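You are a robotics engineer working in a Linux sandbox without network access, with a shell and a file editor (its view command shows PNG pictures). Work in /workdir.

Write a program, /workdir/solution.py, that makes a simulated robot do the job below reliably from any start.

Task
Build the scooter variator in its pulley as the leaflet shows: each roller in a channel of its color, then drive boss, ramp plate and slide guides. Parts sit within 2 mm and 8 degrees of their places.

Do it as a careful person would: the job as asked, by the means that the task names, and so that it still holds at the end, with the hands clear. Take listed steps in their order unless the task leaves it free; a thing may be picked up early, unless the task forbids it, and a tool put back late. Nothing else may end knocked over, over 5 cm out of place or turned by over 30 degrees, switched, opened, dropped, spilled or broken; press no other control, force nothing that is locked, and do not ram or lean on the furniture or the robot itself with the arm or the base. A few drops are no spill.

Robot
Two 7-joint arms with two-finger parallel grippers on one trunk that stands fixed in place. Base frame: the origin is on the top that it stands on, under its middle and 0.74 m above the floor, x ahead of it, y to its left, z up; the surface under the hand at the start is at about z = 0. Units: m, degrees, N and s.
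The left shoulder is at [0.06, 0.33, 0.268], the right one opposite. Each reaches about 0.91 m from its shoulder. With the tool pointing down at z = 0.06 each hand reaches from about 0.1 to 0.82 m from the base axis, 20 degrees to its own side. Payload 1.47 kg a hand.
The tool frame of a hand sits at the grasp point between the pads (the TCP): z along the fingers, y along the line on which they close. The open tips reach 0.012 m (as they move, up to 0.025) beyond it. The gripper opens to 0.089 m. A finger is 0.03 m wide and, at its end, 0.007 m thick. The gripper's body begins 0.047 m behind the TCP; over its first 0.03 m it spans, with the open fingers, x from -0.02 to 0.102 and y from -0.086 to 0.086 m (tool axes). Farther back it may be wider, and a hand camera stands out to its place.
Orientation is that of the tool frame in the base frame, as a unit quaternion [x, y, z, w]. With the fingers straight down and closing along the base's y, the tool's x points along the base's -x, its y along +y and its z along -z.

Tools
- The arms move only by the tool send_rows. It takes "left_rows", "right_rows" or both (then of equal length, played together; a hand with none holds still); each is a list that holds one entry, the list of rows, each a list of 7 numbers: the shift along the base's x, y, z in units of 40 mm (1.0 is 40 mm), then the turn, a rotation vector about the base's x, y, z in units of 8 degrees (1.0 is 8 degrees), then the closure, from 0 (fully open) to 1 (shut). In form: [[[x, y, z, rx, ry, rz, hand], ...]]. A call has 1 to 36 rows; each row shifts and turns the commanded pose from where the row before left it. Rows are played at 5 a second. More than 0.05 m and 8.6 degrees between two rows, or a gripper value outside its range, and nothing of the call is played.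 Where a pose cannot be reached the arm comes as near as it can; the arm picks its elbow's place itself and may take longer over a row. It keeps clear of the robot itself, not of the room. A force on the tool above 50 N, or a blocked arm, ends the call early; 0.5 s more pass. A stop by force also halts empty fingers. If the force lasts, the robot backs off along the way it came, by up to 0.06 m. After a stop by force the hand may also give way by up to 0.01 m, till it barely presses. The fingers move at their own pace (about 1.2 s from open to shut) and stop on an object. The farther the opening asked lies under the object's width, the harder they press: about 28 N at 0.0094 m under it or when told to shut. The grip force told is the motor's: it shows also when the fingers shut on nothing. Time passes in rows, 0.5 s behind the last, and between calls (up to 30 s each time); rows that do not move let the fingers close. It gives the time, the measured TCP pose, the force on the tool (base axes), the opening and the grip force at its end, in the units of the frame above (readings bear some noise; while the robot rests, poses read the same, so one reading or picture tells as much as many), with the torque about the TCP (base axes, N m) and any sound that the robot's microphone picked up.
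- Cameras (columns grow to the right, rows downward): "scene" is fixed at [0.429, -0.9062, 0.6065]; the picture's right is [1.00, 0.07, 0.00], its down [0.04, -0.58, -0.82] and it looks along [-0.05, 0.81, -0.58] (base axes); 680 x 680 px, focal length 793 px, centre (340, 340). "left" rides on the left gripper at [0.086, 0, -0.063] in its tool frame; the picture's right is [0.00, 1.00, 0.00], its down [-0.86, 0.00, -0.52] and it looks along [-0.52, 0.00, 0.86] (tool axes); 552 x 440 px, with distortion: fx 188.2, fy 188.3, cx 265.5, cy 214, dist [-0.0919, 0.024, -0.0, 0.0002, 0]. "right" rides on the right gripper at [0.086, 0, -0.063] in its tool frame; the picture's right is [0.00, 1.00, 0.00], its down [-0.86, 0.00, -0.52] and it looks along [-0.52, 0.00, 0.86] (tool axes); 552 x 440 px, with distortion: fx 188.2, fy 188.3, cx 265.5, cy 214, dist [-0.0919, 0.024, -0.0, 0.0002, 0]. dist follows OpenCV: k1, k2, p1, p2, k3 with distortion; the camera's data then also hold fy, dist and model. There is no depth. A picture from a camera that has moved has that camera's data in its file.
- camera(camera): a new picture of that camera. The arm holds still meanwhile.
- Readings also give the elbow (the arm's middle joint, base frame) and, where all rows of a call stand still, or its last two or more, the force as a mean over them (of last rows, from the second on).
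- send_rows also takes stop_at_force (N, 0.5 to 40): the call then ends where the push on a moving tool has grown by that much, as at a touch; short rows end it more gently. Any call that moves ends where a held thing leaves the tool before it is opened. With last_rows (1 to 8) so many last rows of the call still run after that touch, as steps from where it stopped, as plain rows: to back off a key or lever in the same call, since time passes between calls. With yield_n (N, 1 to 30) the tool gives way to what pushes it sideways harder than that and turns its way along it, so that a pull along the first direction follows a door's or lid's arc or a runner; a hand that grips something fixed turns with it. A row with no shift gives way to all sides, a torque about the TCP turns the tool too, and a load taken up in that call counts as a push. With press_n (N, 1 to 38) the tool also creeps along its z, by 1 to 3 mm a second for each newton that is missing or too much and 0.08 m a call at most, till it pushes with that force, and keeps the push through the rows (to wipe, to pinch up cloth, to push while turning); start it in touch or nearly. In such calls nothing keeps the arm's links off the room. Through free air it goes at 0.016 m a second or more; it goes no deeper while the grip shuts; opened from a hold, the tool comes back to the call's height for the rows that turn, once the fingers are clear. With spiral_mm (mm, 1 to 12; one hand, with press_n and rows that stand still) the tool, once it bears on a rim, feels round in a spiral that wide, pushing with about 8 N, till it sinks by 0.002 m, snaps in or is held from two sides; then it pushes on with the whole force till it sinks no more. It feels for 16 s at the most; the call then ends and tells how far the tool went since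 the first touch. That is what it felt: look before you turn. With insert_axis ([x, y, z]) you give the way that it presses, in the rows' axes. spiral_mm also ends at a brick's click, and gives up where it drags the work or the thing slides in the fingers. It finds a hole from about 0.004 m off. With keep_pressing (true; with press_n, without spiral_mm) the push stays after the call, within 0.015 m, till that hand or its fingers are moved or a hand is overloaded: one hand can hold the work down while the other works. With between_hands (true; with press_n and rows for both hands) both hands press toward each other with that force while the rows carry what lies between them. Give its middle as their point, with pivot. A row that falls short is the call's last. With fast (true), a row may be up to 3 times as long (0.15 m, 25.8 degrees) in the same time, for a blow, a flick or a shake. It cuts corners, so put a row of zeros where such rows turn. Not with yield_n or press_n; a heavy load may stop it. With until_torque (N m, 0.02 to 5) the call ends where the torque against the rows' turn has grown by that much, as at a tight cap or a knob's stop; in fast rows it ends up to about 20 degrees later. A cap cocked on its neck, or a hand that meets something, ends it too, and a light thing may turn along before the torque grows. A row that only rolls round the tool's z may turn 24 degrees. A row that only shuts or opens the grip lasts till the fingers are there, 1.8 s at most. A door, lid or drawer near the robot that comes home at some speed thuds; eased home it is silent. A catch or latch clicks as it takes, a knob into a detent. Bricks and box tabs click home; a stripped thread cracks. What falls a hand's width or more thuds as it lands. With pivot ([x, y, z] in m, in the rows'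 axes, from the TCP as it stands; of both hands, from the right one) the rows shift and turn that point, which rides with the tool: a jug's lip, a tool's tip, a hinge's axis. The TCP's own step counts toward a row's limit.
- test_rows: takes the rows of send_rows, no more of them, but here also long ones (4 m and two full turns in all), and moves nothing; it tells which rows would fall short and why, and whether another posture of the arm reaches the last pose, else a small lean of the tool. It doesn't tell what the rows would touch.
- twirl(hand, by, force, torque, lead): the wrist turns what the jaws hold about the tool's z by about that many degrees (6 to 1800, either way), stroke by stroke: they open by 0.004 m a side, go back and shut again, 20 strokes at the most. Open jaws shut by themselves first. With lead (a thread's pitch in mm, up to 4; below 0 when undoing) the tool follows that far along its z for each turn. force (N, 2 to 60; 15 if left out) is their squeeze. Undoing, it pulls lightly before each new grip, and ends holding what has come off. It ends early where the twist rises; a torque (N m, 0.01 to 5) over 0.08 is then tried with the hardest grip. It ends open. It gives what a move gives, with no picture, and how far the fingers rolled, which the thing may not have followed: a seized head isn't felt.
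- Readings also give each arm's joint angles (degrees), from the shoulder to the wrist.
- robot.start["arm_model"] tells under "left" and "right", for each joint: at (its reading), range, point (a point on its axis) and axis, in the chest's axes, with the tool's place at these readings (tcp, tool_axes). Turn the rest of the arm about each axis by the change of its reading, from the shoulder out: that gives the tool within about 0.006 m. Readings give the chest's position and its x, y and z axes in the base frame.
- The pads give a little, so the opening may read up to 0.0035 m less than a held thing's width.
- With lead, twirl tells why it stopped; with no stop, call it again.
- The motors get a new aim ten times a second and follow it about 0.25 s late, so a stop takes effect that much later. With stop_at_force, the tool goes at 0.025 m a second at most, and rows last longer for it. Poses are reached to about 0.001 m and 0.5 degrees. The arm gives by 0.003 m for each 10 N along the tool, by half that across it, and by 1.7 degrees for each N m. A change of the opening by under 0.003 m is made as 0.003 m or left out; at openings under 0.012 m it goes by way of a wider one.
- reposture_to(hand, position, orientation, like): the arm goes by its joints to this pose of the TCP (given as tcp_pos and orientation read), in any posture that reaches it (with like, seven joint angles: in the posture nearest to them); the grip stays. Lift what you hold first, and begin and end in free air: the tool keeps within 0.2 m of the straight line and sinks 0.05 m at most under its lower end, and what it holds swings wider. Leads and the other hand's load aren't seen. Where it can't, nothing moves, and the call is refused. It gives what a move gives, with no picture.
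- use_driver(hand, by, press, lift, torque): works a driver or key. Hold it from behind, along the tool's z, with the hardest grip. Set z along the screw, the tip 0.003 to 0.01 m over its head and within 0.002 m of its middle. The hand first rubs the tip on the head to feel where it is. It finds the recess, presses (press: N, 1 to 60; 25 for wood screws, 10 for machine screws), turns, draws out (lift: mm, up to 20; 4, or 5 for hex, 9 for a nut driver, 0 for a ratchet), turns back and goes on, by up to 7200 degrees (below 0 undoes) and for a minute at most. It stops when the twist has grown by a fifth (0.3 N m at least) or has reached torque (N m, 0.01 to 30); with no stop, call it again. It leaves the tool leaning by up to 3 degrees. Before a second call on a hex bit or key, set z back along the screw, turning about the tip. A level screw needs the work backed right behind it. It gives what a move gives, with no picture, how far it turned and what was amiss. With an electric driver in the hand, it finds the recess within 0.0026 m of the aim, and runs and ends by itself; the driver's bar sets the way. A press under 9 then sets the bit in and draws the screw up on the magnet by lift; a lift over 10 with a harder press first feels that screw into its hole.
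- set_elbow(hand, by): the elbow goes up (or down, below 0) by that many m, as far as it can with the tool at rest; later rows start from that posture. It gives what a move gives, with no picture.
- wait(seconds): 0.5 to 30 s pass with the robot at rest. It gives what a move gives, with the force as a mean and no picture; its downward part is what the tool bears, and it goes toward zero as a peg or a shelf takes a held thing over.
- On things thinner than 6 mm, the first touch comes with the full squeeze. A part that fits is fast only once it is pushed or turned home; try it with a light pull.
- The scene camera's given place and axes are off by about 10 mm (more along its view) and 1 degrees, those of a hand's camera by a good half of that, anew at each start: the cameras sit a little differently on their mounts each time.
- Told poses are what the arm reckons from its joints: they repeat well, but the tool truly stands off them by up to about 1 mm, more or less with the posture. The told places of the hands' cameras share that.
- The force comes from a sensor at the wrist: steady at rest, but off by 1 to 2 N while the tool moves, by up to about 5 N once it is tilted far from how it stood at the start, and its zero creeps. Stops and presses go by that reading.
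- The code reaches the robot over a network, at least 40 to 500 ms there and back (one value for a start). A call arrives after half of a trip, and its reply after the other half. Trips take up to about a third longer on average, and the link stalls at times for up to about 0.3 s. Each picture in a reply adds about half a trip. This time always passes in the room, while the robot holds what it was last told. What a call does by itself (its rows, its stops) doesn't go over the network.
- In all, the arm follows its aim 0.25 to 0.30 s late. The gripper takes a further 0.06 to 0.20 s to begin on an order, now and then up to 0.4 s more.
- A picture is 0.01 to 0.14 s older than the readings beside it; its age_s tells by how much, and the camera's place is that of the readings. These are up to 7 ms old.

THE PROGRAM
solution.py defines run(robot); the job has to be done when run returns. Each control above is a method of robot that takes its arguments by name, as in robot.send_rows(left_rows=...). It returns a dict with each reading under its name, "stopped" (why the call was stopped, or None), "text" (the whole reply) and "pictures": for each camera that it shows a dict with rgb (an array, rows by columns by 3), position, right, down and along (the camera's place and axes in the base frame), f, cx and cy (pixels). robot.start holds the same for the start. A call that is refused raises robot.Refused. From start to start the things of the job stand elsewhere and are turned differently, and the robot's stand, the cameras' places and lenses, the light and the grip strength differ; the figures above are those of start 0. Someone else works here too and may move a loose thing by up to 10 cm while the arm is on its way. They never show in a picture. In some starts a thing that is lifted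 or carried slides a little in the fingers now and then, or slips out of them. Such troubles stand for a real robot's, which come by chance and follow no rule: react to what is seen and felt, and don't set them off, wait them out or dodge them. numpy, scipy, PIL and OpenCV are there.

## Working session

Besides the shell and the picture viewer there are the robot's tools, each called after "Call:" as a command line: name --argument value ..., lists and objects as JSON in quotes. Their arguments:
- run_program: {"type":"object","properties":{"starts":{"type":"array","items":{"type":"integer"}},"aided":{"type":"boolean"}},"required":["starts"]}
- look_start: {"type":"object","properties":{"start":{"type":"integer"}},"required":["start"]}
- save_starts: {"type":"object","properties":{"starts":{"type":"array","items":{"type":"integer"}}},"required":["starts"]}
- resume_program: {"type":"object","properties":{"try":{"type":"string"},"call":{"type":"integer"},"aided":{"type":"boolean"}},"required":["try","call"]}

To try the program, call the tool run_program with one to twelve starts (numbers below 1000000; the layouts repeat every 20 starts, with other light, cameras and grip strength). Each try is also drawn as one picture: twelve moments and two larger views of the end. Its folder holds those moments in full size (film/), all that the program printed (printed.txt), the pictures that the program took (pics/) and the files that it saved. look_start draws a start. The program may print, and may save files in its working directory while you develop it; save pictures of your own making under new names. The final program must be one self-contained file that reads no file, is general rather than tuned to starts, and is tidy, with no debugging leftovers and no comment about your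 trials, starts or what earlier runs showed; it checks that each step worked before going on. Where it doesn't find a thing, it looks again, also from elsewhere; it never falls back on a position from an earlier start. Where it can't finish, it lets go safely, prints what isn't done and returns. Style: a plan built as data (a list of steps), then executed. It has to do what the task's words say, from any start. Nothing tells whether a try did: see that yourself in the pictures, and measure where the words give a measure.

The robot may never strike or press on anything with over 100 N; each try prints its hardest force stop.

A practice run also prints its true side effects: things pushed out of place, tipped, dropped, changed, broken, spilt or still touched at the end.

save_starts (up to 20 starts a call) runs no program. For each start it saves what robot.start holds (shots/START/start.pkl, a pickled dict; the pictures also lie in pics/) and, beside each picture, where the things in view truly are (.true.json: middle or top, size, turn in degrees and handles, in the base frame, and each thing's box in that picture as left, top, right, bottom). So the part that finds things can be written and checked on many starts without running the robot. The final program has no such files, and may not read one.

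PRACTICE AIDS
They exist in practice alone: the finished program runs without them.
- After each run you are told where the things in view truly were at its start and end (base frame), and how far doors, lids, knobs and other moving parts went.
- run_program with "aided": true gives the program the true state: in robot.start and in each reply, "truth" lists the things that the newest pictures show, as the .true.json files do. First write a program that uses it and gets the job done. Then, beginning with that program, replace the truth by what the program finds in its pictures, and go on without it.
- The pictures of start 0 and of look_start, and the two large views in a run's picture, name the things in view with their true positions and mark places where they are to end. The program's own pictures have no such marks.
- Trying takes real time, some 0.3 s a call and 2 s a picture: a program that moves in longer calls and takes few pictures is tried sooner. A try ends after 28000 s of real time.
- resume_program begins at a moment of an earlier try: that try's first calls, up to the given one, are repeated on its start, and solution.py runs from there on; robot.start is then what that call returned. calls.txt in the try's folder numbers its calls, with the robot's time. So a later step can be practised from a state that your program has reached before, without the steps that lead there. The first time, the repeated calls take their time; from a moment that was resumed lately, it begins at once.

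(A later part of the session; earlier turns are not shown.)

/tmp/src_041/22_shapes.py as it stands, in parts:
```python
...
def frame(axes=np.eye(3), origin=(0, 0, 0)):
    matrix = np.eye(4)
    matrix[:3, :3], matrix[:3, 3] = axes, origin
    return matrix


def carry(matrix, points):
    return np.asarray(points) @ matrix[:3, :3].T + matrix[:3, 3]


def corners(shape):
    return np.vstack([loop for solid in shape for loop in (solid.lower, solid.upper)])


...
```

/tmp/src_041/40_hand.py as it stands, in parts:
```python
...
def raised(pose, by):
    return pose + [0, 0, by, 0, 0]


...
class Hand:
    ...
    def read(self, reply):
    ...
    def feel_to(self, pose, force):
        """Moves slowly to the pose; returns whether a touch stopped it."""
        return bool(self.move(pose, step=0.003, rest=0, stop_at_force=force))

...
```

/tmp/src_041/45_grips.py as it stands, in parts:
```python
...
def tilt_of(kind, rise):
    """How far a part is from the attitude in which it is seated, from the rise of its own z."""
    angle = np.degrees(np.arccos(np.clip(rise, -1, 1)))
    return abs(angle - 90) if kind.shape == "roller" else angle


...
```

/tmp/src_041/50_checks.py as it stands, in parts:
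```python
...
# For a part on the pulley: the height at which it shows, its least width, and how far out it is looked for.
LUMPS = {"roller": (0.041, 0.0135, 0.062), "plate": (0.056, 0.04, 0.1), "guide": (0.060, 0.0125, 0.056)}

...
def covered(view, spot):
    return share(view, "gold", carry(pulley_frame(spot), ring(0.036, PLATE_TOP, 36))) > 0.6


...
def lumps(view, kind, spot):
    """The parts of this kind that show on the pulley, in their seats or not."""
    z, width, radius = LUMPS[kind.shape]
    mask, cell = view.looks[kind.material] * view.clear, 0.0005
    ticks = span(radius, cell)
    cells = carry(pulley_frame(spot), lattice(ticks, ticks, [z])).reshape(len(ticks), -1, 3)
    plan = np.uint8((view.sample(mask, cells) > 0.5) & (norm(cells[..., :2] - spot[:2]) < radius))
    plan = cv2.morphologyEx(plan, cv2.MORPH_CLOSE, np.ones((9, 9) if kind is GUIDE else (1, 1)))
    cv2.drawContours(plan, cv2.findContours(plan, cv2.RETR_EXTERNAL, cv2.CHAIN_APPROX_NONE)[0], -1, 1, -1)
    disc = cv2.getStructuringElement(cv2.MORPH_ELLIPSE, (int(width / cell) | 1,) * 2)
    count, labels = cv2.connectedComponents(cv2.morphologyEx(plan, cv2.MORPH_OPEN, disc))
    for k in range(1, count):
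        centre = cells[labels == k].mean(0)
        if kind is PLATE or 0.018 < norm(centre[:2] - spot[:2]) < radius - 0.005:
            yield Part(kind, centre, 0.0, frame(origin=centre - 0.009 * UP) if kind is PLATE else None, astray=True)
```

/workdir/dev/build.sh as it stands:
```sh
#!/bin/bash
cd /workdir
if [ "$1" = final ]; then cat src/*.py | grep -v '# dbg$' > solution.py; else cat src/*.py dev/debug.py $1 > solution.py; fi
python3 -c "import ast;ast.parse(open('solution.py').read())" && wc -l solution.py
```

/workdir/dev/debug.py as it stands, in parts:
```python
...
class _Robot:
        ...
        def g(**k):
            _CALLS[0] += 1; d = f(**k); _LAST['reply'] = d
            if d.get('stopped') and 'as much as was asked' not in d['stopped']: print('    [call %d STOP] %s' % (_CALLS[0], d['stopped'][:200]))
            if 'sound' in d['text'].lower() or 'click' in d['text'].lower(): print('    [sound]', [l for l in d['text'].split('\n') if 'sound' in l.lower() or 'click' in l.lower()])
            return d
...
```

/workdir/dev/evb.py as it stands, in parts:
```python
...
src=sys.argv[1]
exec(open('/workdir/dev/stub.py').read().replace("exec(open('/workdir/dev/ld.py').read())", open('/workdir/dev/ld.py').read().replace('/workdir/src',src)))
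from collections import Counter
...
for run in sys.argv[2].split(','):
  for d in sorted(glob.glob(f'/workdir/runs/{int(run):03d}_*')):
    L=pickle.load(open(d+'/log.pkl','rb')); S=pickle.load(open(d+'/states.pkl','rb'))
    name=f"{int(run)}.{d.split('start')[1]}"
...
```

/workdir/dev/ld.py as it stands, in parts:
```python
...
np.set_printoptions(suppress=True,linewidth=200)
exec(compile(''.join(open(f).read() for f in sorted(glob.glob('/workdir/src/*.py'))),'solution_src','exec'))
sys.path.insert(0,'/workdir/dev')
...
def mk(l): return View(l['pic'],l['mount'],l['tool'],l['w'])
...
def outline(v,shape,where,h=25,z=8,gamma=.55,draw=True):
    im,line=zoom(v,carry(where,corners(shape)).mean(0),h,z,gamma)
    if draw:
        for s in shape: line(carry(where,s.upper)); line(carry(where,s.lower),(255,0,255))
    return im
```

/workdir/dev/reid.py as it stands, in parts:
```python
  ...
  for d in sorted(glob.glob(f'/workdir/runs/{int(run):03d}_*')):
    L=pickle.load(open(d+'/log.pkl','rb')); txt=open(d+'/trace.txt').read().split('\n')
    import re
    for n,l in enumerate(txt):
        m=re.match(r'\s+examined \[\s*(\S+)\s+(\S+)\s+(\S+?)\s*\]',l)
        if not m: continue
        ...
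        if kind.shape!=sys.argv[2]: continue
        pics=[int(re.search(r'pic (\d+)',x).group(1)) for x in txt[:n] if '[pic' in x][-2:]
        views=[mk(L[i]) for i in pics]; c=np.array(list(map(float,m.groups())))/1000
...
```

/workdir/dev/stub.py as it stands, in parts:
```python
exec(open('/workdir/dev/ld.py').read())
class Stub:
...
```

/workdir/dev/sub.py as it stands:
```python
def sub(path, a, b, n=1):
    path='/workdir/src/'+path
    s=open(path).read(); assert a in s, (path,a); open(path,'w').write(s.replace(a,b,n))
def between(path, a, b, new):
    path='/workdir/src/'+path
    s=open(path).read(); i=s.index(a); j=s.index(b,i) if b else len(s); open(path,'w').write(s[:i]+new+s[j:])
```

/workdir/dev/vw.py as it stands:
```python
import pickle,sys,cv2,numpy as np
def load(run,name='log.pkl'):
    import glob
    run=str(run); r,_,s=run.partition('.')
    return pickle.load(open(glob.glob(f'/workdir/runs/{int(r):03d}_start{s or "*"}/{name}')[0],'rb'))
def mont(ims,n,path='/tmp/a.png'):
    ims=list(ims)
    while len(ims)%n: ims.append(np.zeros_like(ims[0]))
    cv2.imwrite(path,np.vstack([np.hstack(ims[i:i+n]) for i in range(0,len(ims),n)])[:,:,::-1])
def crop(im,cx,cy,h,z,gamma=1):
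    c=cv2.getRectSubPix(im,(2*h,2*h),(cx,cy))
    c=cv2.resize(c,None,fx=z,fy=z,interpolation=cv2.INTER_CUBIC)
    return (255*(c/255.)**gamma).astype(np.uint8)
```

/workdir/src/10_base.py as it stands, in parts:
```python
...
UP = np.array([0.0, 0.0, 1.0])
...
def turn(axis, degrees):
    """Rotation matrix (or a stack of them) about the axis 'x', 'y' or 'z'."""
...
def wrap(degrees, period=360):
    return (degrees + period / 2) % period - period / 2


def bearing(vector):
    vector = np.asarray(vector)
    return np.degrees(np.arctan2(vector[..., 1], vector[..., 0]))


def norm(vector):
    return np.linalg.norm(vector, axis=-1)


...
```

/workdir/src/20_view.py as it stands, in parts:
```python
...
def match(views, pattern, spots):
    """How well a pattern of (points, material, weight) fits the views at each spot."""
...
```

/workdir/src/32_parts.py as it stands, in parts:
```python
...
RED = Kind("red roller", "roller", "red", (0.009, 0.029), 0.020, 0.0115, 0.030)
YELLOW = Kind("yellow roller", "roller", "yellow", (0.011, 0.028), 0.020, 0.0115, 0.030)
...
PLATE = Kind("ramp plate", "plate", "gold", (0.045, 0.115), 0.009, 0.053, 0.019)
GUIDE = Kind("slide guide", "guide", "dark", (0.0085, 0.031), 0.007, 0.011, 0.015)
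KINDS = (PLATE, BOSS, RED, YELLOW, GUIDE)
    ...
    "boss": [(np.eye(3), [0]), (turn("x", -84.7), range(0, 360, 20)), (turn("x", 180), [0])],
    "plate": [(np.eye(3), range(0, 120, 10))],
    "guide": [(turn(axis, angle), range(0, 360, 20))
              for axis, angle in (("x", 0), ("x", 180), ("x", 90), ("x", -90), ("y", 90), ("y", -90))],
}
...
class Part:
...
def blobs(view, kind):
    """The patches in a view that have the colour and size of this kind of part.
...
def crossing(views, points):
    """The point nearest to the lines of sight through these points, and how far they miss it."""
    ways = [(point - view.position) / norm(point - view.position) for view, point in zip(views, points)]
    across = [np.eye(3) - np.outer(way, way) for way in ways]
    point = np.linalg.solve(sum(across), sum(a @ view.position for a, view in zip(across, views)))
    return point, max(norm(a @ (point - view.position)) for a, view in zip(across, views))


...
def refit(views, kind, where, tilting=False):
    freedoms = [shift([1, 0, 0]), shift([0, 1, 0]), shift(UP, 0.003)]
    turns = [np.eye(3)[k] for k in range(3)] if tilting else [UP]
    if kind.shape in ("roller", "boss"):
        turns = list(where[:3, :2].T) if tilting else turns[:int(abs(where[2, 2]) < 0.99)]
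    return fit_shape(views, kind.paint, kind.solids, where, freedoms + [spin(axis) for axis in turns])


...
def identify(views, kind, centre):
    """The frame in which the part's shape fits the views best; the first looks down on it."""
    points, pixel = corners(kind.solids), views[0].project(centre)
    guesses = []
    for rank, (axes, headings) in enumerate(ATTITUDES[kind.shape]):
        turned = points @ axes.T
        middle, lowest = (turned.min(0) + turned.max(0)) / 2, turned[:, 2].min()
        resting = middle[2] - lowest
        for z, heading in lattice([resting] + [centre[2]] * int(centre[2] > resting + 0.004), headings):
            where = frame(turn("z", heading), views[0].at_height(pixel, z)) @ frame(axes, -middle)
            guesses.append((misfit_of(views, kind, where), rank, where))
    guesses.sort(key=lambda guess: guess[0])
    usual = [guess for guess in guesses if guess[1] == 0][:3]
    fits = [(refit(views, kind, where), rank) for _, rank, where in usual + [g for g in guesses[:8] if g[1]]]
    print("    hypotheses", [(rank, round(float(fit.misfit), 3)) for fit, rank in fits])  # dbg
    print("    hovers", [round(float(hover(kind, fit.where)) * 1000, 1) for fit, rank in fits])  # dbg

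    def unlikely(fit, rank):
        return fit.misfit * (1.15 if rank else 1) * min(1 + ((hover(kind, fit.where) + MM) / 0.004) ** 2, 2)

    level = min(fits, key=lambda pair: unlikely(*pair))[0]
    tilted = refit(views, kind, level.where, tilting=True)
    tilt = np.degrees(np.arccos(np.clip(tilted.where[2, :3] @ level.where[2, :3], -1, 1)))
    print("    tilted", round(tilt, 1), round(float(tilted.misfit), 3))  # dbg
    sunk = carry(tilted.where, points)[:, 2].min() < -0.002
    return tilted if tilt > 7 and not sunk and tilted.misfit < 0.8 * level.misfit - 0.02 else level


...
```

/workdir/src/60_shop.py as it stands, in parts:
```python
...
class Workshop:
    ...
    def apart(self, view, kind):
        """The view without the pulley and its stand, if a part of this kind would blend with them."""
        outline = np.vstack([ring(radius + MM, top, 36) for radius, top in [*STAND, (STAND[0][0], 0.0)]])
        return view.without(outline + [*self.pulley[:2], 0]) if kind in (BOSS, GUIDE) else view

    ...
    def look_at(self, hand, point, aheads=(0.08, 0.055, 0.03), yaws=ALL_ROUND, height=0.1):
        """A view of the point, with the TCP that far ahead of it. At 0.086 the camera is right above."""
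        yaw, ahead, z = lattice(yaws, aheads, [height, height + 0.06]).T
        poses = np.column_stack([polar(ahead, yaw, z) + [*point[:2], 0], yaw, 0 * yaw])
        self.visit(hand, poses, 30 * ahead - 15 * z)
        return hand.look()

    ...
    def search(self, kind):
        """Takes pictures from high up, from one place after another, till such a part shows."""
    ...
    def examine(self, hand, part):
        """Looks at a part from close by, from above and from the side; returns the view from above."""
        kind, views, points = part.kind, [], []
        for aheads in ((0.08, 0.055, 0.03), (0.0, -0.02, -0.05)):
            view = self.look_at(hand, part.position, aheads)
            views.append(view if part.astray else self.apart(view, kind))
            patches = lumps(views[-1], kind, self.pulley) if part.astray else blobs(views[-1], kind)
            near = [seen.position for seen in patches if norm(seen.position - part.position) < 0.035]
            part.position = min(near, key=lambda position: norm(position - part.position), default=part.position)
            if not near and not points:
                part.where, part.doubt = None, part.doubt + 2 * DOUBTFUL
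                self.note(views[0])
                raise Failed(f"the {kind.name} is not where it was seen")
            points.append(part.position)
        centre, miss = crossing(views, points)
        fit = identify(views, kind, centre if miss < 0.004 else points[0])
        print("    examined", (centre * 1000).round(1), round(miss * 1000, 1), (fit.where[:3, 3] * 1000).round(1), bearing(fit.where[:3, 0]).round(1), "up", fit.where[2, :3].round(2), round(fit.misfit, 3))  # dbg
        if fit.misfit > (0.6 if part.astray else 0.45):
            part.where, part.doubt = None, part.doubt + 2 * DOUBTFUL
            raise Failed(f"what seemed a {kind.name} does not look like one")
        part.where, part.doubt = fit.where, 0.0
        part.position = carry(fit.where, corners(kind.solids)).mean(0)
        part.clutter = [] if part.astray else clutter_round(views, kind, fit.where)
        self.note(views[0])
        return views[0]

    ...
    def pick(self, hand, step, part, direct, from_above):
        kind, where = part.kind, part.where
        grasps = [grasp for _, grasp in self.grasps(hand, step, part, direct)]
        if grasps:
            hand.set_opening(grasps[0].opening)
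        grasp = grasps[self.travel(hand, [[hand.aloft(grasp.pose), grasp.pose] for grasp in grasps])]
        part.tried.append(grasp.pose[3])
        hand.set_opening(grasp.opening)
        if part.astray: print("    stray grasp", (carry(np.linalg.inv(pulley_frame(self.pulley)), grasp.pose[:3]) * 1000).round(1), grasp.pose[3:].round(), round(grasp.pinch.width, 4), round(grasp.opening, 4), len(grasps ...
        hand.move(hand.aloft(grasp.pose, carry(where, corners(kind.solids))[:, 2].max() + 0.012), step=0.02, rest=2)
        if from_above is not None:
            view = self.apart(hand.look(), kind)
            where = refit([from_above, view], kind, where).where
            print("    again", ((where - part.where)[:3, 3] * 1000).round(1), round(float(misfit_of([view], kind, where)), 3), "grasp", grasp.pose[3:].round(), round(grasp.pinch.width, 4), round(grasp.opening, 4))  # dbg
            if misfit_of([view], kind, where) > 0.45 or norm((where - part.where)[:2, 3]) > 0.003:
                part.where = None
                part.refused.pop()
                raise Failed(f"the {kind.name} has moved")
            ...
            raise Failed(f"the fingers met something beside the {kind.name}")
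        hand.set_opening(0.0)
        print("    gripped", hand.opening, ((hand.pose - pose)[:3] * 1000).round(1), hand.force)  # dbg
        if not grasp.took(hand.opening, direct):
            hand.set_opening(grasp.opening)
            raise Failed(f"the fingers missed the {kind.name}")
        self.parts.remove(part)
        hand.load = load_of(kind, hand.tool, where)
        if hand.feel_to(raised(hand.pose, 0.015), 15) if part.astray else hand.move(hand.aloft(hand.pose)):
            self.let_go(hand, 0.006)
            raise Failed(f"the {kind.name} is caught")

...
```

View /tmp/a.png

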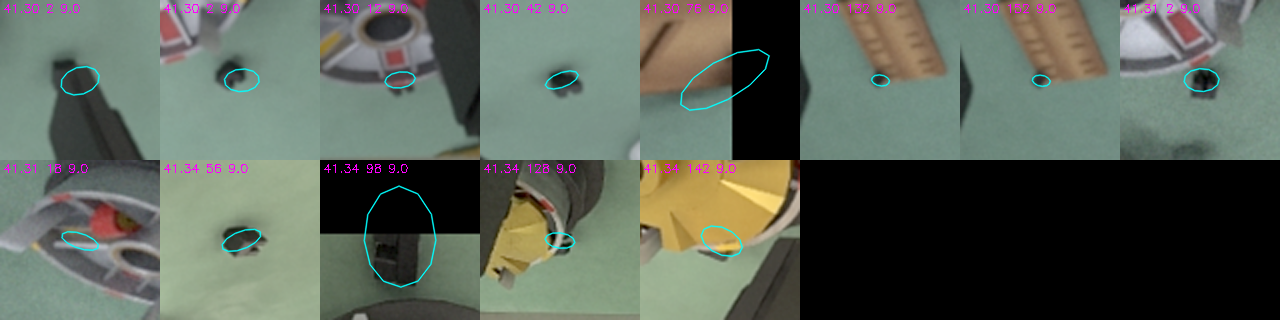

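```bash
cd /workdir; cat > dev/evi.py <<'E'
"""evi.py SRC RUNS SHAPE"""
import sys,glob,pickle,re,numpy as np
src=sys.argv[1]
exec(open('/workdir/dev/stub.py').read().replace("exec(open('/workdir/dev/ld.py').read())", open('/workdir/dev/ld.py').read().replace('/workdir/src',src)))
import builtins; _p=builtins.print
print=lambda *a,**k:None
s=Workshop(Stub(0))
for run in sys.argv[2].split(','):
  for d in sorted(glob.glob(f'/workdir/runs/{int(run):03d}_*')):
    L=pickle.load(open(d+'/log.pkl','rb')); txt=open(d+'/trace.txt').read().split('\n')
    for n,l in enumerate(txt):
        m=re.match(r'\s+examined \[\s*(\S+)\s+(\S+)\s+(\S+?)\s*\]',l)
        if not m: continue
        step=next(x for x in txt[n::-1] if x and not x.startswith(' '))
        kind=next(k for k in KINDS if step.startswith(k.name))
        if kind.shape!=sys.argv[3]: continue
        pics=[int(re.search(r'pic (\d+)',x).group(1)) for x in txt[:n] if '[pic' in x][-2:]
        views=[mk(L[i]) for i in pics]; c=np.array(list(map(float,m.groups())))/1000
        s.pulley=L[pics[0]]['pulley']
        T=[t for t in (L[pics[0]]['truth'] or []) if t['name']==kind.name]
        if not T: continue
        t=min(T,key=lambda t:norm(t['centre']-c))
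        if norm(t['centre']-c)>0.03 or norm(c[:2]-s.pulley[:2])<0.07: continue
        if hasattr(s,'apart'): views=[s.apart(v,kind) for v in views]
        pts=[]
        for v in views:
            near=[b.position for b in blobs(v,kind) if norm(b.position-c)<0.035]
            pts.append(min(near,key=lambda p:norm(p-c),default=None))
        if pts[0] is None: _p(d[-11:],pics[0],'NOT SEEN'); continue
        if pts[1] is None: pts[1]=pts[0]
        c,miss=crossing(views,pts)
        fit=identify(views,kind,c if miss<0.004 else pts[0]); P=corners(kind.solids); mid=carry(fit.where,(P.min(0)+P.max(0))/2)
        _p(d[-11:],pics[0],'r%3.0f'%(1000*norm(c[:2]-s.pulley[:2])),'tilt %3d/%3d'%(t['tilt'],tilt_of(kind,fit.where[2,2])),'dyaw %4.0f'%wrap(bearing(fit.where[:3,0])-t['yaw']) if kind is GUIDE else '','err %4.1f %4.1f'%(1000*norm((mid-t['centre'])[:2]),1000*(mid-t['centre'])[2]),'%.2f'%fit.misfit,flush=True)
E
python3 dev/evi.py /tmp/src_041 39,40,41 boss > /tmp/o1.txt & python3 dev/evi.py /workdir/src 39,40,41 boss > /tmp/o2.txt; wait; paste /tmp/o1.txt /tmp/o2.txt; python3 dev/evi.py /tmp/src_041 40,41 guide > /tmp/o1.txt & python3 dev/evi.py /workdir/src 40,41 guide > /tmp/o2.txt; wait; paste /tmp/o1.txt <(cut -c17- /tmp/o2.txt)
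```

```text
039_start20 37 r141 tilt   0/  0  err  0.8 -0.2 0.14	039_start20 37 r141 tilt   0/  0  err  0.8 -0.2 0.14
039_start21 40 r204 tilt   0/  0  err  1.3  0.1 0.09	039_start21 40 r204 tilt   0/  0  err  1.3  0.1 0.09
039_start21 43 r318 tilt   0/  0  err  1.5 -0.0 0.17	039_start21 43 r318 tilt   0/  0  err  1.5 -0.1 0.17
039_start22 64 r316 tilt   0/  0  err  0.7 -0.1 0.13	039_start22 64 r316 tilt   0/  0  err  0.7 -0.1 0.13
039_start23 37 r119 tilt   0/  0  err  1.3  0.5 0.17	039_start23 37 r119 tilt   0/  0  err  1.3  0.4 0.17
039_start23 40 r178 tilt   0/  0  err  2.1 -0.8 0.13	039_start23 40 r178 tilt   0/  0  err  2.1 -0.6 0.13
039_start32 42 r127 tilt   0/  0  err  0.9 -0.0 0.14	039_start32 42 r127 tilt   0/  0  err  0.9 -0.0 0.14
039_start33 50 r174 tilt   0/  0  err  1.6 -0.6 0.12	039_start33 50 r174 tilt   0/  0  err  1.6 -0.6 0.12
039_start34 44 r128 tilt   0/  0  err  0.6 -0.8 0.14	039_start34 44 r128 tilt   0/  0  err  0.6 -0.8 0.14
039_start37 37 r151 tilt   0/  0  err  1.0  0.5 0.16	039_start37 37 r151 tilt   0/  0  err  1.0  0.6 0.16
040_start20 37 r141 tilt   0/  0  err  0.7 -0.2 0.13	040_start20 37 r141 tilt   0/  0  err  0.7 -0.2 0.13
040_start24 44 r330 tilt   0/  0  err  0.7  0.2 0.22	040_start24 44 r330 tilt   0/  0  err  0.6  0.2 0.22
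040_start26 37 r130 tilt   0/  0  err  1.2  0.1 0.12	040_start26 37 r130 tilt   0/  0  err  1.2  0.1 0.12
040_start26 42 r171 tilt   0/  0  err  1.0  0.2 0.17	040_start26 42 r171 tilt   0/  0  err  1.0  0.2 0.17
040_start30 37 r121 tilt   0/  0  err  0.4  0.3 0.23	040_start30 37 r121 tilt   0/  0  err  0.4  0.6 0.17
040_start31 37 r213 tilt   0/  0  err  0.8  0.4 0.14	040_start31 37 r213 tilt   0/  0  err  0.8  0.4 0.14
040_start36 37 r418 tilt   0/  0  err  1.0  0.6 0.16	040_start36 37 r418 tilt   0/  0  err  1.1  0.7 0.16
040_start48 37 r396 tilt   0/  0  err  0.9  0.2 0.24	040_start48 37 r396 tilt   0/  0  err  1.0  0.3 0.24
040_start53 43 r173 tilt   0/  0  err  0.9  0.1 0.18	040_start53 43 r173 tilt   0/  0  err  0.9  0.0 0.18
041_start25 45 r105 tilt   0/  0  err  0.5 -0.0 0.29	041_start25 45 r106 tilt   0/  0  err  0.5  0.6 0.16
041_start29 45 r205 tilt   0/  0  err  0.5 -0.5 0.09	041_start29 45 r205 tilt   0/  0  err  0.5 -0.5 0.09
041_start30 42 r121 tilt   0/  0  err  0.4  0.1 0.23	041_start30 42 r121 tilt   0/  0  err  0.3  0.4 0.18
041_start31 38 r212 tilt   0/  0  err  0.4 -0.9 0.20	041_start31 38 r212 tilt   0/  0  err  0.4 -0.9 0.18
041_start32 50 r127 tilt   0/  0  err  0.9 -0.2 0.14	041_start32 50 r127 tilt   0/  0  err  0.9 -0.1 0.14
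041_start34 44 r127 tilt   0/  0  err  0.5 -0.1 0.14	041_start34 44 r127 tilt   0/  0  err  0.5 -0.1 0.14
040_start20 48 r249 tilt   0/  0 dyaw   -1 err  0.3 -1.3 0.08	249 tilt   0/  0 dyaw   -2 err  0.3 -1.3 0.08
040_start20 55 r152 tilt   0/  0 dyaw    0 err  0.7 -1.8 0.09	152 tilt   0/  0 dyaw   -0 err  0.7 -1.6 0.09
040_start20 69 r132 tilt   0/  0 dyaw   -0 err  2.7 -3.0 0.07	133 tilt   0/  0 dyaw   -0 err  2.7 -2.9 0.07
040_start24 55 r154 tilt   0/  0 dyaw    0 err  1.1 -1.8 0.10	154 tilt   0/  0 dyaw    0 err  1.1 -1.6 0.09
040_start24 62 r110 tilt   0/  0 dyaw   -1 err  1.6 -3.3 0.11	110 tilt   0/  0 dyaw   -1 err  1.6 -3.3 0.11
040_start24 64 r110 tilt   0/  0 dyaw   -1 err  1.4 -1.8 0.09	110 tilt   0/  0 dyaw   -0 err  1.5 -1.9 0.08
040_start24 73 r189 tilt   0/  0 dyaw   -1 err  1.6 -1.8 0.13	188 tilt   0/  0 dyaw   -1 err  1.6 -1.6 0.13
040_start26 53 r185 tilt   0/  0 dyaw   -1 err  0.6 -1.6 0.10	184 tilt   0/  0 dyaw    0 err  0.6 -1.6 0.10
040_start26 60 r138 tilt   0/  0 dyaw   -1 err  1.1 -2.0 0.09	137 tilt   0/  0 dyaw   -1 err  1.0 -2.3 0.09
040_start26 69 r129 tilt   0/  0 dyaw   -1 err  0.9 -2.6 0.40	130 tilt   0/  0 dyaw   -0 err  0.9 -2.5 0.39
040_start26 72 r173 tilt   0/  0 dyaw   -0 err  1.1 -1.8 0.08	173 tilt   0/  0 dyaw    0 err  1.1 -1.8 0.07
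040_start30 48 r140 tilt   0/  0 dyaw    4 err  0.2 -2.1 0.09	140 tilt   0/  0 dyaw    3 err  0.3 -2.1 0.09
040_start30 55 r123 tilt   0/  0 dyaw    1 err  0.4 -2.6 0.09	123 tilt   0/  0 dyaw    1 err  0.4 -2.8 0.08
040_start30 64 r314 tilt   0/  0 dyaw   -1 err  1.0 -1.8 0.08	313 tilt   0/  0 dyaw   -0 err  1.0 -1.7 0.07
040_start31 48 r117 tilt   0/  0 dyaw    0 err  0.7 -2.5 0.13	117 tilt   0/  0 dyaw    0 err  0.7 -2.3 0.12
040_start31 55 r327 tilt   0/  0 dyaw    0 err  0.9 -1.1 0.13	327 tilt   0/  0 dyaw    1 err  0.9 -1.1 0.13
040_start31 69 r145 tilt   0/  0 dyaw   -1 err  1.6 -1.3 0.16	144 tilt   0/  0 dyaw   -1 err  1.6 -0.9 0.15
040_start36 48 r333 tilt   0/  0 dyaw   -1 err  0.5 -1.5 0.11	333 tilt   0/  0 dyaw   -1 err  0.4 -1.7 0.10
040_start36 55 r281 tilt   0/  0 dyaw   -1 err  0.5 -2.1 0.14	281 tilt   0/  0 dyaw   -1 err  0.4 -1.6 0.13
040_start36 58 r328 tilt   0/  0 dyaw   -1 err  0.7 -1.4 0.16	327 tilt   0/  0 dyaw   -1 err  0.7 -1.2 0.15
040_start36 67 r171 tilt   0/  0 dyaw   -2 err  0.2 -2.0 0.12	171 tilt   0/  0 dyaw   -1 err  0.3 -1.6 0.11
040_start36 70 r163 tilt   0/  0 dyaw    1 err  0.7 -2.0 0.12	164 tilt   0/  0 dyaw    1 err  0.7 -1.7 0.11
040_start48 48 r153 tilt   0/  0 dyaw    1 err  0.4 -1.0 0.09	153 tilt   0/  0 dyaw    1 err  0.5 -1.5 0.09
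040_start48 55 r154 tilt   0/  0 dyaw    1 err  1.0 -1.5 0.10	153 tilt   0/  0 dyaw    1 err  0.9 -1.3 0.10
040_start48 62 r327 tilt   0/  0 dyaw   -1 err  0.6 -1.7 0.10	327 tilt   0/  0 dyaw   -0 err  0.6 -1.7 0.10
040_start48 71 r216 tilt   0/  0 dyaw   -0 err  1.1 -2.7 0.08	216 tilt   0/  0 dyaw   -1 err  1.1 -2.2 0.08
040_start48 74 r207 tilt   0/  0 dyaw    0 err  1.0 -1.9 0.10	207 tilt   0/  0 dyaw    0 err  1.0 -2.0 0.09
040_start48 77 r227 tilt  90/ 90 dyaw -180 err  1.2 -1.9 0.13	228 tilt  90/ 90 dyaw   -1 err  1.1 -2.2 0.13
040_start48 80 r283 tilt   0/  0 dyaw    0 err  0.9 -2.8 0.08	283 tilt   0/  0 dyaw    0 err  1.0 -2.8 0.07
040_start53 55 r277 tilt   0/  0 dyaw   -1 err  1.3 -1.0 0.09	277 tilt   0/  0 dyaw   -0 err  1.2 -1.1 0.08
040_start53 62 r297 tilt   0/  0 dyaw    0 err  1.1 -0.5 0.12	297 tilt   0/  0 dyaw   -0 err  0.9 -0.9 0.11
040_start53 71 r188 tilt   0/  0 dyaw    1 err  0.5 -2.1 0.10	188 tilt   0/  0 dyaw    2 err  0.4 -1.6 0.09
040_start53 80 r191 tilt   0/  0 dyaw    1 err  0.4 -1.4 0.10	191 tilt   0/  0 dyaw    1 err  0.4 -1.4 0.09
040_start53 83 r186 tilt   0/  0 dyaw    1 err  1.2 -1.1 0.10	186 tilt   0/  0 dyaw    1 err  1.2 -0.7 0.09
041_start25 56 r116 tilt   0/  0 dyaw    0 err  0.8 -1.4 0.10	116 tilt   0/  0 dyaw    1 err  0.8 -1.6 0.09
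041_start25 62 r144 tilt   0/  0 dyaw   -0 err  0.7 -2.1 0.15	143 tilt   0/  0 dyaw   -0 err  0.7 -2.1 0.15
041_start25 69 r128 tilt  60/  0 dyaw  -83 err  1.2 -1.7 0.29	128 tilt  60/  0 dyaw    8 err  1.5 -1.8 0.28
041_start25 76 r128 tilt  60/179 dyaw   88 err  0.5 -2.0 0.23	128 tilt  60/180 dyaw   88 err  0.5 -1.8 0.23
041_start25 79 r358 tilt  49/  0 dyaw  178 err  1.2 -2.8 0.15	358 tilt  49/180 dyaw  176 err  1.6  0.1 0.12
041_start25 86 r116 tilt   0/  0 dyaw    0 err  0.8 -2.8 0.10	117 tilt   0/  0 dyaw    1 err  0.8 -2.5 0.09
041_start25 94 r170 tilt  90/ 90 dyaw   17 err  0.3 -1.7 0.09	170 tilt  90/ 90 dyaw   18 err  0.3 -1.5 0.09
041_start25 97 r182 tilt   0/  0 dyaw    1 err  0.5 -1.6 0.12	181 tilt   0/  0 dyaw    1 err  0.5 -1.5 0.12
041_start25 106 r358 tilt  49/179 dyaw -176 err  2.1 -1.8 0.19	r358 tilt  49/179 dyaw -177 err  2.1 -2.4 0.18
041_start25 109 r352 tilt  90/ 90 dyaw   -1 err  0.3 -2.8 0.12	r352 tilt  90/ 90 dyaw   -1 err  0.3 -2.6 0.11
041_start25 112 r377 tilt   0/  0 dyaw   -2 err  0.7 -2.4 0.11	r377 tilt   0/  0 dyaw   -1 err  0.7 -2.3 0.11
041_start30 54 r140 tilt   0/  0 dyaw    1 err  0.4 -2.5 0.09	139 tilt   0/  0 dyaw    1 err  0.4 -2.6 0.08
041_start30 61 r122 tilt   0/  0 dyaw    0 err  0.6 -2.8 0.08	122 tilt   0/  0 dyaw    1 err  0.6 -2.4 0.08
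041_start30 68 r313 tilt   0/  0 dyaw    0 err  1.1 -2.5 0.11	314 tilt   0/  0 dyaw    0 err  1.0 -2.4 0.11
041_start30 81 r141 tilt  90/ 90 dyaw  -28 err  0.3 -2.6 0.11	142 tilt  90/ 90 dyaw  -28 err  0.3 -2.6 0.10
041_start30 83 r142 tilt  90/179 dyaw  -50 err  1.8 -1.5 0.19	143 tilt  90/ 90 dyaw  -28 err  0.7 -3.6 0.09
041_start30 86 r223 tilt   0/  0 dyaw    0 err  0.5 -2.8 0.09	225 tilt   0/  0 dyaw    0 err  0.5 -2.7 0.08
041_start30 94 r126 tilt 180/180 dyaw   -0 err  0.5 -2.6 0.11	125 tilt 180/180 dyaw    0 err  0.5 -2.9 0.11
041_start30 97 r148 tilt  90/ 90 dyaw    3 err  0.7 -2.6 0.08	148 tilt  90/ 90 dyaw    2 err  0.9 -1.9 0.07
041_start30 100 r180 tilt   0/  0 dyaw   -0 err  0.4 -3.7 0.10	r180 tilt   0/  0 dyaw    0 err  0.7 -3.4 0.09
041_start30 107 r128 tilt   0/  0 dyaw   -1 err  0.4 -2.4 0.08	r129 tilt   0/  0 dyaw   -1 err  0.4 -2.2 0.07
041_start30 141 r251 tilt  90/180 dyaw  130 err  7.6 -13.8 0.65	r259 tilt  90/ 90 dyaw   -1 err  0.6 -2.8 0.20
041_start31 49 r117 tilt   0/  0 dyaw   -0 err  0.8 -2.3 0.13	117 tilt   0/  0 dyaw   -0 err  0.8 -2.2 0.12
041_start31 55 r325 tilt   0/  0 dyaw   -0 err  1.2 -2.6 0.11	325 tilt   0/  0 dyaw    0 err  1.1 -2.3 0.10
041_start31 67 r143 tilt   0/  0 dyaw   -2 err  1.3 -1.1 0.16	142 tilt   0/  0 dyaw   -1 err  1.3 -1.1 0.15
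041_start31 75 r169 tilt  90/ 90 dyaw   17 err  0.7 -1.6 0.12	170 tilt  90/ 90 dyaw   18 err  0.7 -1.2 0.11
041_start31 78 r161 tilt   0/  0 dyaw   -0 err  0.5 -1.0 0.15	161 tilt   0/  0 dyaw   -0 err  0.5 -0.7 0.14
041_start34 55 r143 tilt   0/  0 dyaw   -1 err  0.5 -1.8 0.11	143 tilt   0/  0 dyaw   -2 err  0.6 -1.7 0.10
041_start34 61 r178 tilt  90/ 90 dyaw    0 err  0.5 -0.9 0.11	178 tilt  90/ 90 dyaw    0 err  0.5 -0.9 0.11
041_start34 63 r318 tilt   0/  0 dyaw   -0 err  0.2 -0.9 0.11	318 tilt   0/  0 dyaw    0 err  0.3 -0.8 0.10
041_start34 70 r314 tilt   0/  0 dyaw    1 err  0.9 -1.8 0.09	314 tilt   0/  0 dyaw    0 err  0.9 -1.8 0.09
041_start34 78 r205 tilt  90/ 90 dyaw    1 err  0.6 -2.9 0.08	205 tilt  90/ 90 dyaw    1 err  0.6 -3.0 0.07
041_start34 81 r231 tilt   0/  0 dyaw    0 err  0.2 -1.5 0.09	232 tilt   0/  0 dyaw   -1 err  0.3 -1.6 0.08
041_start34 90 r178 tilt  90/ 90 dyaw    0 err  1.0 -1.8 0.10	178 tilt  90/ 90 dyaw    0 err  1.0 -2.0 0.09
041_start34 93 r171 tilt   0/  0 dyaw   -2 err  0.9 -1.8 0.09	171 tilt   0/  0 dyaw   -2 err  0.9 -1.5 0.08
```

```bash
cd /workdir; cat > /tmp/e.py <<'E'
exec(open('dev/sub.py').read())
sub('32_parts.py','''    "plate": [(np.eye(3), range(0, 120, 10))],
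    "guide": [(turn(axis, angle), range(0, 360, 20))
              for axis, angle in (("x", 0), ("x", 180), ("x", 90), ("x", -90), ("y", 90), ("y", -90))],''','''    "plate": [(np.eye(3), range(0, 120, 10)),
              *((turn("x", 30) @ turn("z", yaw), range(0, 360, 30)) for yaw in (0, 40, 80))],
    "guide": [*((turn("x", angle), range(0, 360, 20)) for angle in (0, 180, 90, -90, 49, -49)),
              *((turn("y", angle), range(0, 360, 20)) for angle in (90, -90, -60))],''')
sub('32_parts.py','guesses[:8]','guesses[:10]')
E
python3 /tmp/e.py; cat > /tmp/t.py <<'E'
exec(open('/workdir/dev/ld.py').read())
LUMPS['plate']=(0.056,0.04,0.16)
ims=[]
for run,pairs in (('41.29',[(55,58),(60,63),(64,65)]),('41.32',[(59,60),(59,61),(60,61),(87,88)])):
    L=load(run)
    for pr in pairs:
        views=[mk(L[i]) for i in pr]; P=L[pr[0]]['pulley']
        t=[t for t in L[pr[0]]['truth'] if t['name']=='ramp plate'][0]
        pts=[next(lumps(v,PLATE,P)).position for v in views]
        c,miss=crossing(views,pts); t0=time.time()
        fit=identify(views,PLATE,c if miss<.004 else pts[0]); mid=carry(fit.where,[0,0,0.0095])
        print(run,pr,t['centre'],t['tilt'],'c',c.round(3),round(miss*1000,1),'fit',mid.round(3),tilt_of(PLATE,fit.where[2,2]).round(),round(fit.misfit,2),round(time.time()-t0,1))
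        for v in views:
            ims.append(cv2.resize(outline(v,PLATE.solids,fit.where,130,2),(320,320)))
mont(ims,4)
E
python3 /tmp/t.py
```

```text
    hypotheses [(0, 0.35), (0, 0.351), (0, 0.694), (3, 0.661), (1, 0.768), (2, 0.774), (3, 0.773)]
    hovers [45.9, 45.8, 43.1, 21.0, 17.1, 17.3, 14.1]
    tilted 9.9 0.142
41.29 (55, 58) [0.344, 0.2, 0.069] 10 c [0.348 0.203 0.059] 0.1 fit [0.344 0.199 0.067] 10.0 0.14 8.8
    hypotheses [(0, 0.418), (0, 0.433), (0, 0.514)]
    hovers [46.9, 46.0, 44.5]
    tilted 9.8 0.233
41.29 (60, 63) [0.359, 0.19, 0.069] 10 c [0.358 0.195 0.065] 0.6 fit [0.36  0.19  0.067] 10.0 0.23 6.1Traceback (most recent call last):
  File "/tmp/t.py", line 9, in <module>
    pts=[next(lumps(v,PLATE,P)).position for v in views]
         ~~~~^^^^^^^^^^^^^^^^^^
StopIteration
```

View /tmp/a.png

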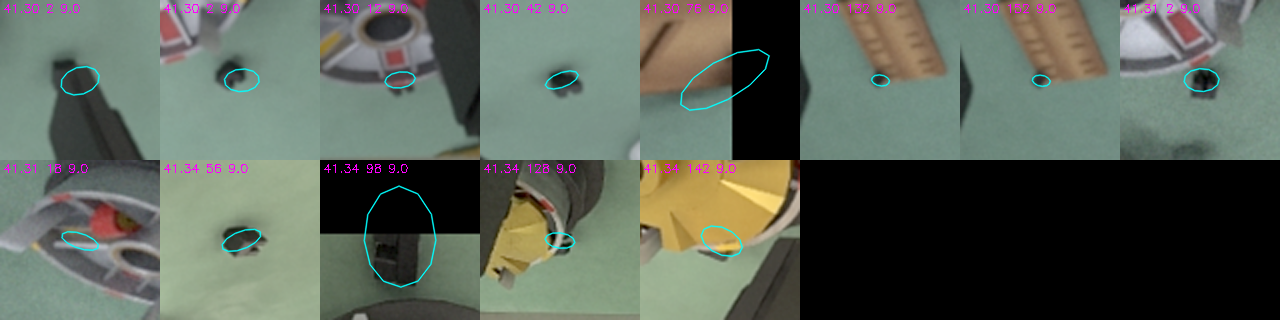

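```bash
cd /workdir; sed -i 's/,(64,65)//; s/\[(55,58),(60,63)\]/[]/' /tmp/t.py; sed -i 's/pts=\[next(lumps(v,PLATE,P)).position for v in views\]/pts=[[q.position for q in lumps(v,PLATE,P)] for v in views]; print(pts); pts=[(p or pts[0])[0] for p in pts]/' /tmp/t.py; python3 /tmp/t.py
```

```text
[[array([0.27412261, 0.0208312 , 0.05615285])], [array([0.26689092, 0.03272857, 0.05615285])]]
    hypotheses [(0, 0.742), (0, 0.756), (0, 0.742), (3, 0.368), (1, 0.396), (1, 0.388), (2, 0.594), (2, 0.526), (3, 0.453)]
    hovers [-3.3, -4.1, 1.8, -3.2, -2.6, -2.5, -5.0, -3.5, -2.8]
    tilted 6.1 0.256
41.32 (59, 60) [0.263, 0.009, 0.037] 33 c [0.262 0.016 0.025] 1.6 fit [0.263 0.007 0.032] 30.0 0.39 7.2
[[array([0.27412261, 0.0208312 , 0.05615285])], []]
    hypotheses [(0, 0.734), (0, 0.776), (0, 0.772), (1, 0.351), (3, 0.364), (1, 0.355), (2, 0.469), (3, 0.369), (2, 0.526), (3, 0.341), (1, 0.468), (2, 0.488), (1, 0.73)]
    hovers [0.6, -1.9, -1.0, -2.0, -2.8, -2.2, -3.8, -2.3, -3.1, 0.5, -3.6, -3.0, -13.8]
    tilted 5.5 0.246
41.32 (59, 61) [0.263, 0.009, 0.037] 33 c [0.274 0.021 0.056] 0.0 fit [0.263 0.008 0.033] 30.0 0.35 7.3
[[array([0.26689092, 0.03272857, 0.05615285])], []]
    hypotheses [(0, 0.759), (0, 0.753), (0, 0.765), (1, 0.384), (3, 0.399), (1, 0.39), (2, 0.631), (2, 0.551), (1, 0.402), (3, 0.453), (3, 0.396), (1, 0.36), (2, 0.522)]
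    hovers [-18.5, -20.3, -17.5, -6.0, -9.8, -5.7, -8.7, -6.6, -2.4, -8.6, -6.2, -4.2, -2.9]
    tilted 5.9 0.253
41.32 (60, 61) [0.263, 0.009, 0.037] 33 c [0.267 0.033 0.056] 0.0 fit [0.263 0.007 0.032] 30.0 0.4 10.0
[[array([0.26605781, 0.01913749, 0.05596188])], [array([0.25401331, 0.03207423, 0.05596188])]]
    hypotheses [(0, 0.735), (0, 0.732), (0, 0.767)]
    hovers [6.7, 6.6, 9.7]
    tilted 30.5 0.448
41.32 (87, 88) [0.263, 0.009, 0.037] 33 c [0.267 0.02  0.034] 0.1 fit [0.268 0.022 0.026] 0.0 0.73 5.0
```

View /tmp/a.png

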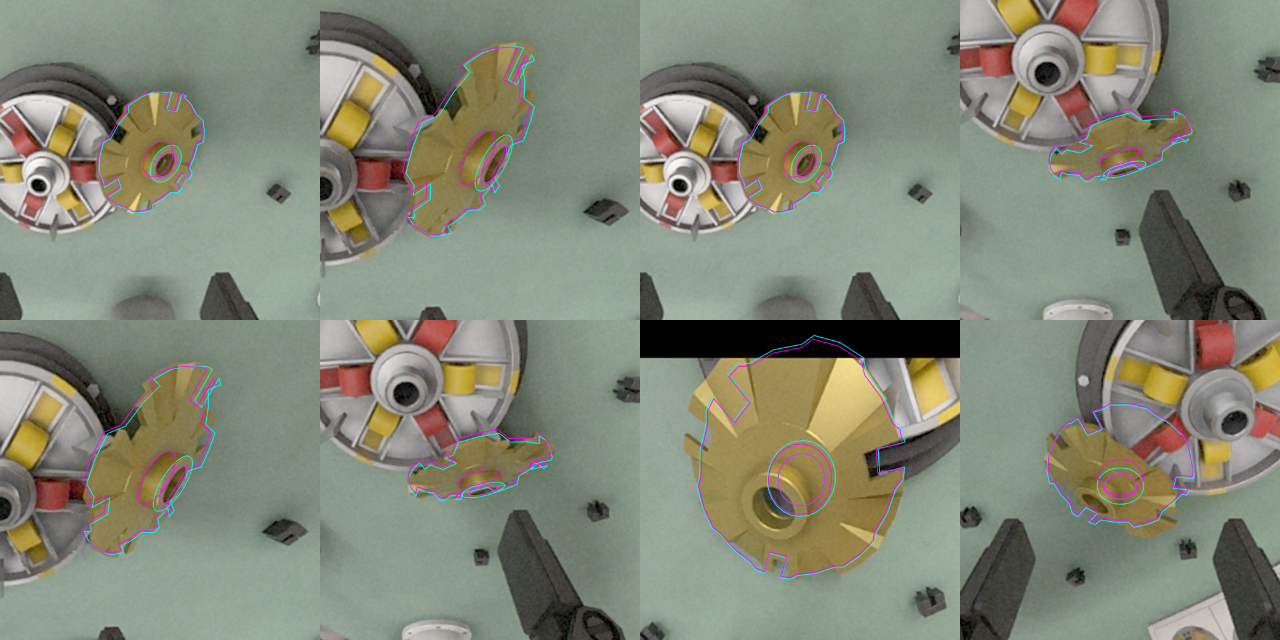

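```bash
cd /workdir; cat > /tmp/e.py <<'E'
exec(open('dev/sub.py').read())
sub('32_parts.py','''    usual = [guess for guess in guesses if guess[1] == 0][:3]
    fits = [(refit(views, kind, where), rank) for _, rank, where in usual + [g for g in guesses[:10] if g[1]]]
''','''    usual, unusual = ([guess for guess in guesses if bool(guess[1]) == odd] for odd in (False, True))
    fits = [(refit(views, kind, where), rank) for _, rank, where in usual[:3] + unusual[:8]]
''')
sub('50_checks.py','"plate": (0.056, 0.04, 0.1)','"plate": (0.056, 0.033, 0.16)')
sub('50_checks.py','''view.clear, 0.0005
''','''view.clear, radius / 120
''')
sub('50_checks.py','''        centre = cells[labels == k].mean(0)
        if kind is PLATE or 0.018 < norm(centre[:2] - spot[:2]) < radius - 0.005:
            yield Part(kind, centre, 0.0, frame(origin=centre - 0.009 * UP) if kind is PLATE else None, astray=True)
''','''        centre, nearest = cells[labels == k].mean(0), norm(cells[labels == k][:, :2] - spot[:2]).min()
        if nearest < 0.05 if kind is PLATE else 0.018 < norm(centre[:2] - spot[:2]) < radius - 0.005:
            yield Part(kind, centre, 0.0, astray=True)
''')
sub('60_shop.py','''            view = self.look_at(hand, part.position, aheads)
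''','''            view = self.look_at(hand, part.position, aheads, height=0.09 + kind.radius)
''')
sub('60_shop.py','''if norm(seen.position - part.position) < 0.035]''','''if norm(seen.position - part.position) < 0.024 + kind.radius]''')
sub('60_shop.py','''        if part.astray:
            hand.feel_to(raised(pose, -0.0015), 3)''','''        by_feel = part.astray or (kind is PLATE and not direct)
        if by_feel:
            hand.feel_to(raised(pose, -0.0015), 3)''')
sub('60_shop.py','''15) if part.astray else hand.move''','''15) if by_feel else hand.move''')
E
python3 /tmp/e.py; cat dev/x_drop2.py; cat dev/res.sh; cat > /tmp/t2.py <<'E'
import sys
src=sys.argv[1]
exec(open('/workdir/dev/ld.py').read().replace('/workdir/src',src))
for run in (40,41):
  for d in sorted(glob.glob(f'/workdir/runs/{run:03d}_*')):
    for i,l in enumerate(pickle.load(open(d+'/log.pkl','rb'))):
        if l['tag']!='review': continue
        v=mk(l); c=covered(v,l['pulley'])
        print(d[-10:],i,len(list(lumps(v,PLATE,l['pulley']))),[len(list(lumps(v,k,l['pulley']))) for k in ((GUIDE,) if c else (RED,YELLOW))])
E
python3 /tmp/t2.py /tmp/src_041 > /tmp/o1.txt & python3 /tmp/t2.py /workdir/src > /tmp/o2.txt; wait; wc -l /tmp/o1.txt; diff /tmp/o1.txt /tmp/o2.txt
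```

```text
_seat = Workshop.seat
_DROPPED = set()
def _dropping_seat(s, hand, step):
    rng = np.random.default_rng(int(abs(s.pulley[0]) * 1e7) + PLAN.index(step))
    if step in _DROPPED or rng.random() > _ODDS.get(step.kind.shape, 0):
        _DROPPED.add(step)
        return _seat(s, hand, step)
    _DROPPED.add(step)
    poses, merit = s.endings(hand, step, hand.load, hand.pose)
    order = [i for i in np.argsort(-merit) if np.isfinite(merit[i])]
    if step.kind in (BOSS, PLATE):
        off = polar(rng.uniform(0.0, 0.06), bearing(hand.pose[:2] - s.pulley[:2]))
    else:
        off = s.sector(step)[:3, :3] @ [rng.uniform(0, 0.04), rng.uniform(-0.001, 0.001), 0]
    off = np.r_[off, rng.uniform(-1, 1) * norm(off) * 400, 0]
    s.travel(hand, [[hand.aloft(poses[i] + off)] for i in order])
    print('    TEST DROP?', step, (off[:2] * 1000).round(), (norm(off[:2]) * 1000).round())
    hand.load = None
    hand.set_opening(hand.opening + 0.01)
    hand.move(raised(hand.pose, 0.05), rest=5)
    hand.look()
    for t in _LOG[-1]['truth']:
        d = carry(np.linalg.inv(pulley_frame(s.pulley)), t['centre'])
        if t['name'] == step.kind.name and norm(d[:2]) < 0.2: print('    LANDED? r %.0f a %.0f z %.0f tilt %s yaw %.0f' % (norm(d[:2]) * 1e3, bearing(d), d[2] * 1e3, t['tilt'], wrap(t['yaw'] - s.pulley[2])))
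    raise Dropped('test drop')
Workshop.seat = _dropping_seat
TRIES_PER_STEP = 6
#!/bin/bash
# res.sh RUN.START CALL [extra.py]
cd /workdir
python3 - "$@" <<'P' > /tmp/res.py
import sys,pickle,glob,base64
sys.path.insert(0,'/workdir/dev')
from vw import load
call=int(sys.argv[2])
d=load(sys.argv[1],'states.pkl')[call]
print('_BLOB=%r'%base64.b64encode(pickle.dumps(d)))
print('def _look_round(s):\n    _CALLS[0]=%d\n    _restore(s,_BLOB)\n    s.touched=True; s.settle(PLAN[0])\nWorkshop.look_round=_look_round'%call)
if len(sys.argv)>3: print(open(sys.argv[3]).read())
P
dev/build.sh /tmp/res.py
170 /tmp/o1.txt
28c28
< 40_start26 36 0 [3, 3]
---
> 40_start26 36 0 [3, 2]
118,119c118,119
< 41_start29 63 1 [1]
< 41_start29 65 0 [3, 3]
---
> 41_start29 63 1 [0]
> 41_start29 65 1 [3, 3]
157c157
< 41_start32 61 0 [3, 3]
---
> 41_start32 61 1 [3, 3]
161c161
< 41_start34 26 0 [3, 1]
---
> 41_start34 26 0 [3, 0]
```

```bash
cd /workdir; sed -i 's|view.clear, radius / 120|view.clear, MM if kind is PLATE else MM / 2|' src/50_checks.py; cat dev/x_drop2.py > /tmp/x.py; echo '_ODDS=dict(plate=1,boss=1)' >> /tmp/x.py; dev/build.sh /tmp/x.py; tail -3 solution.py
```

```text
2065 solution.py
Workshop.seat = _dropping_seat
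TRIES_PER_STEP = 6
_ODDS=dict(plate=1,boss=1)
```

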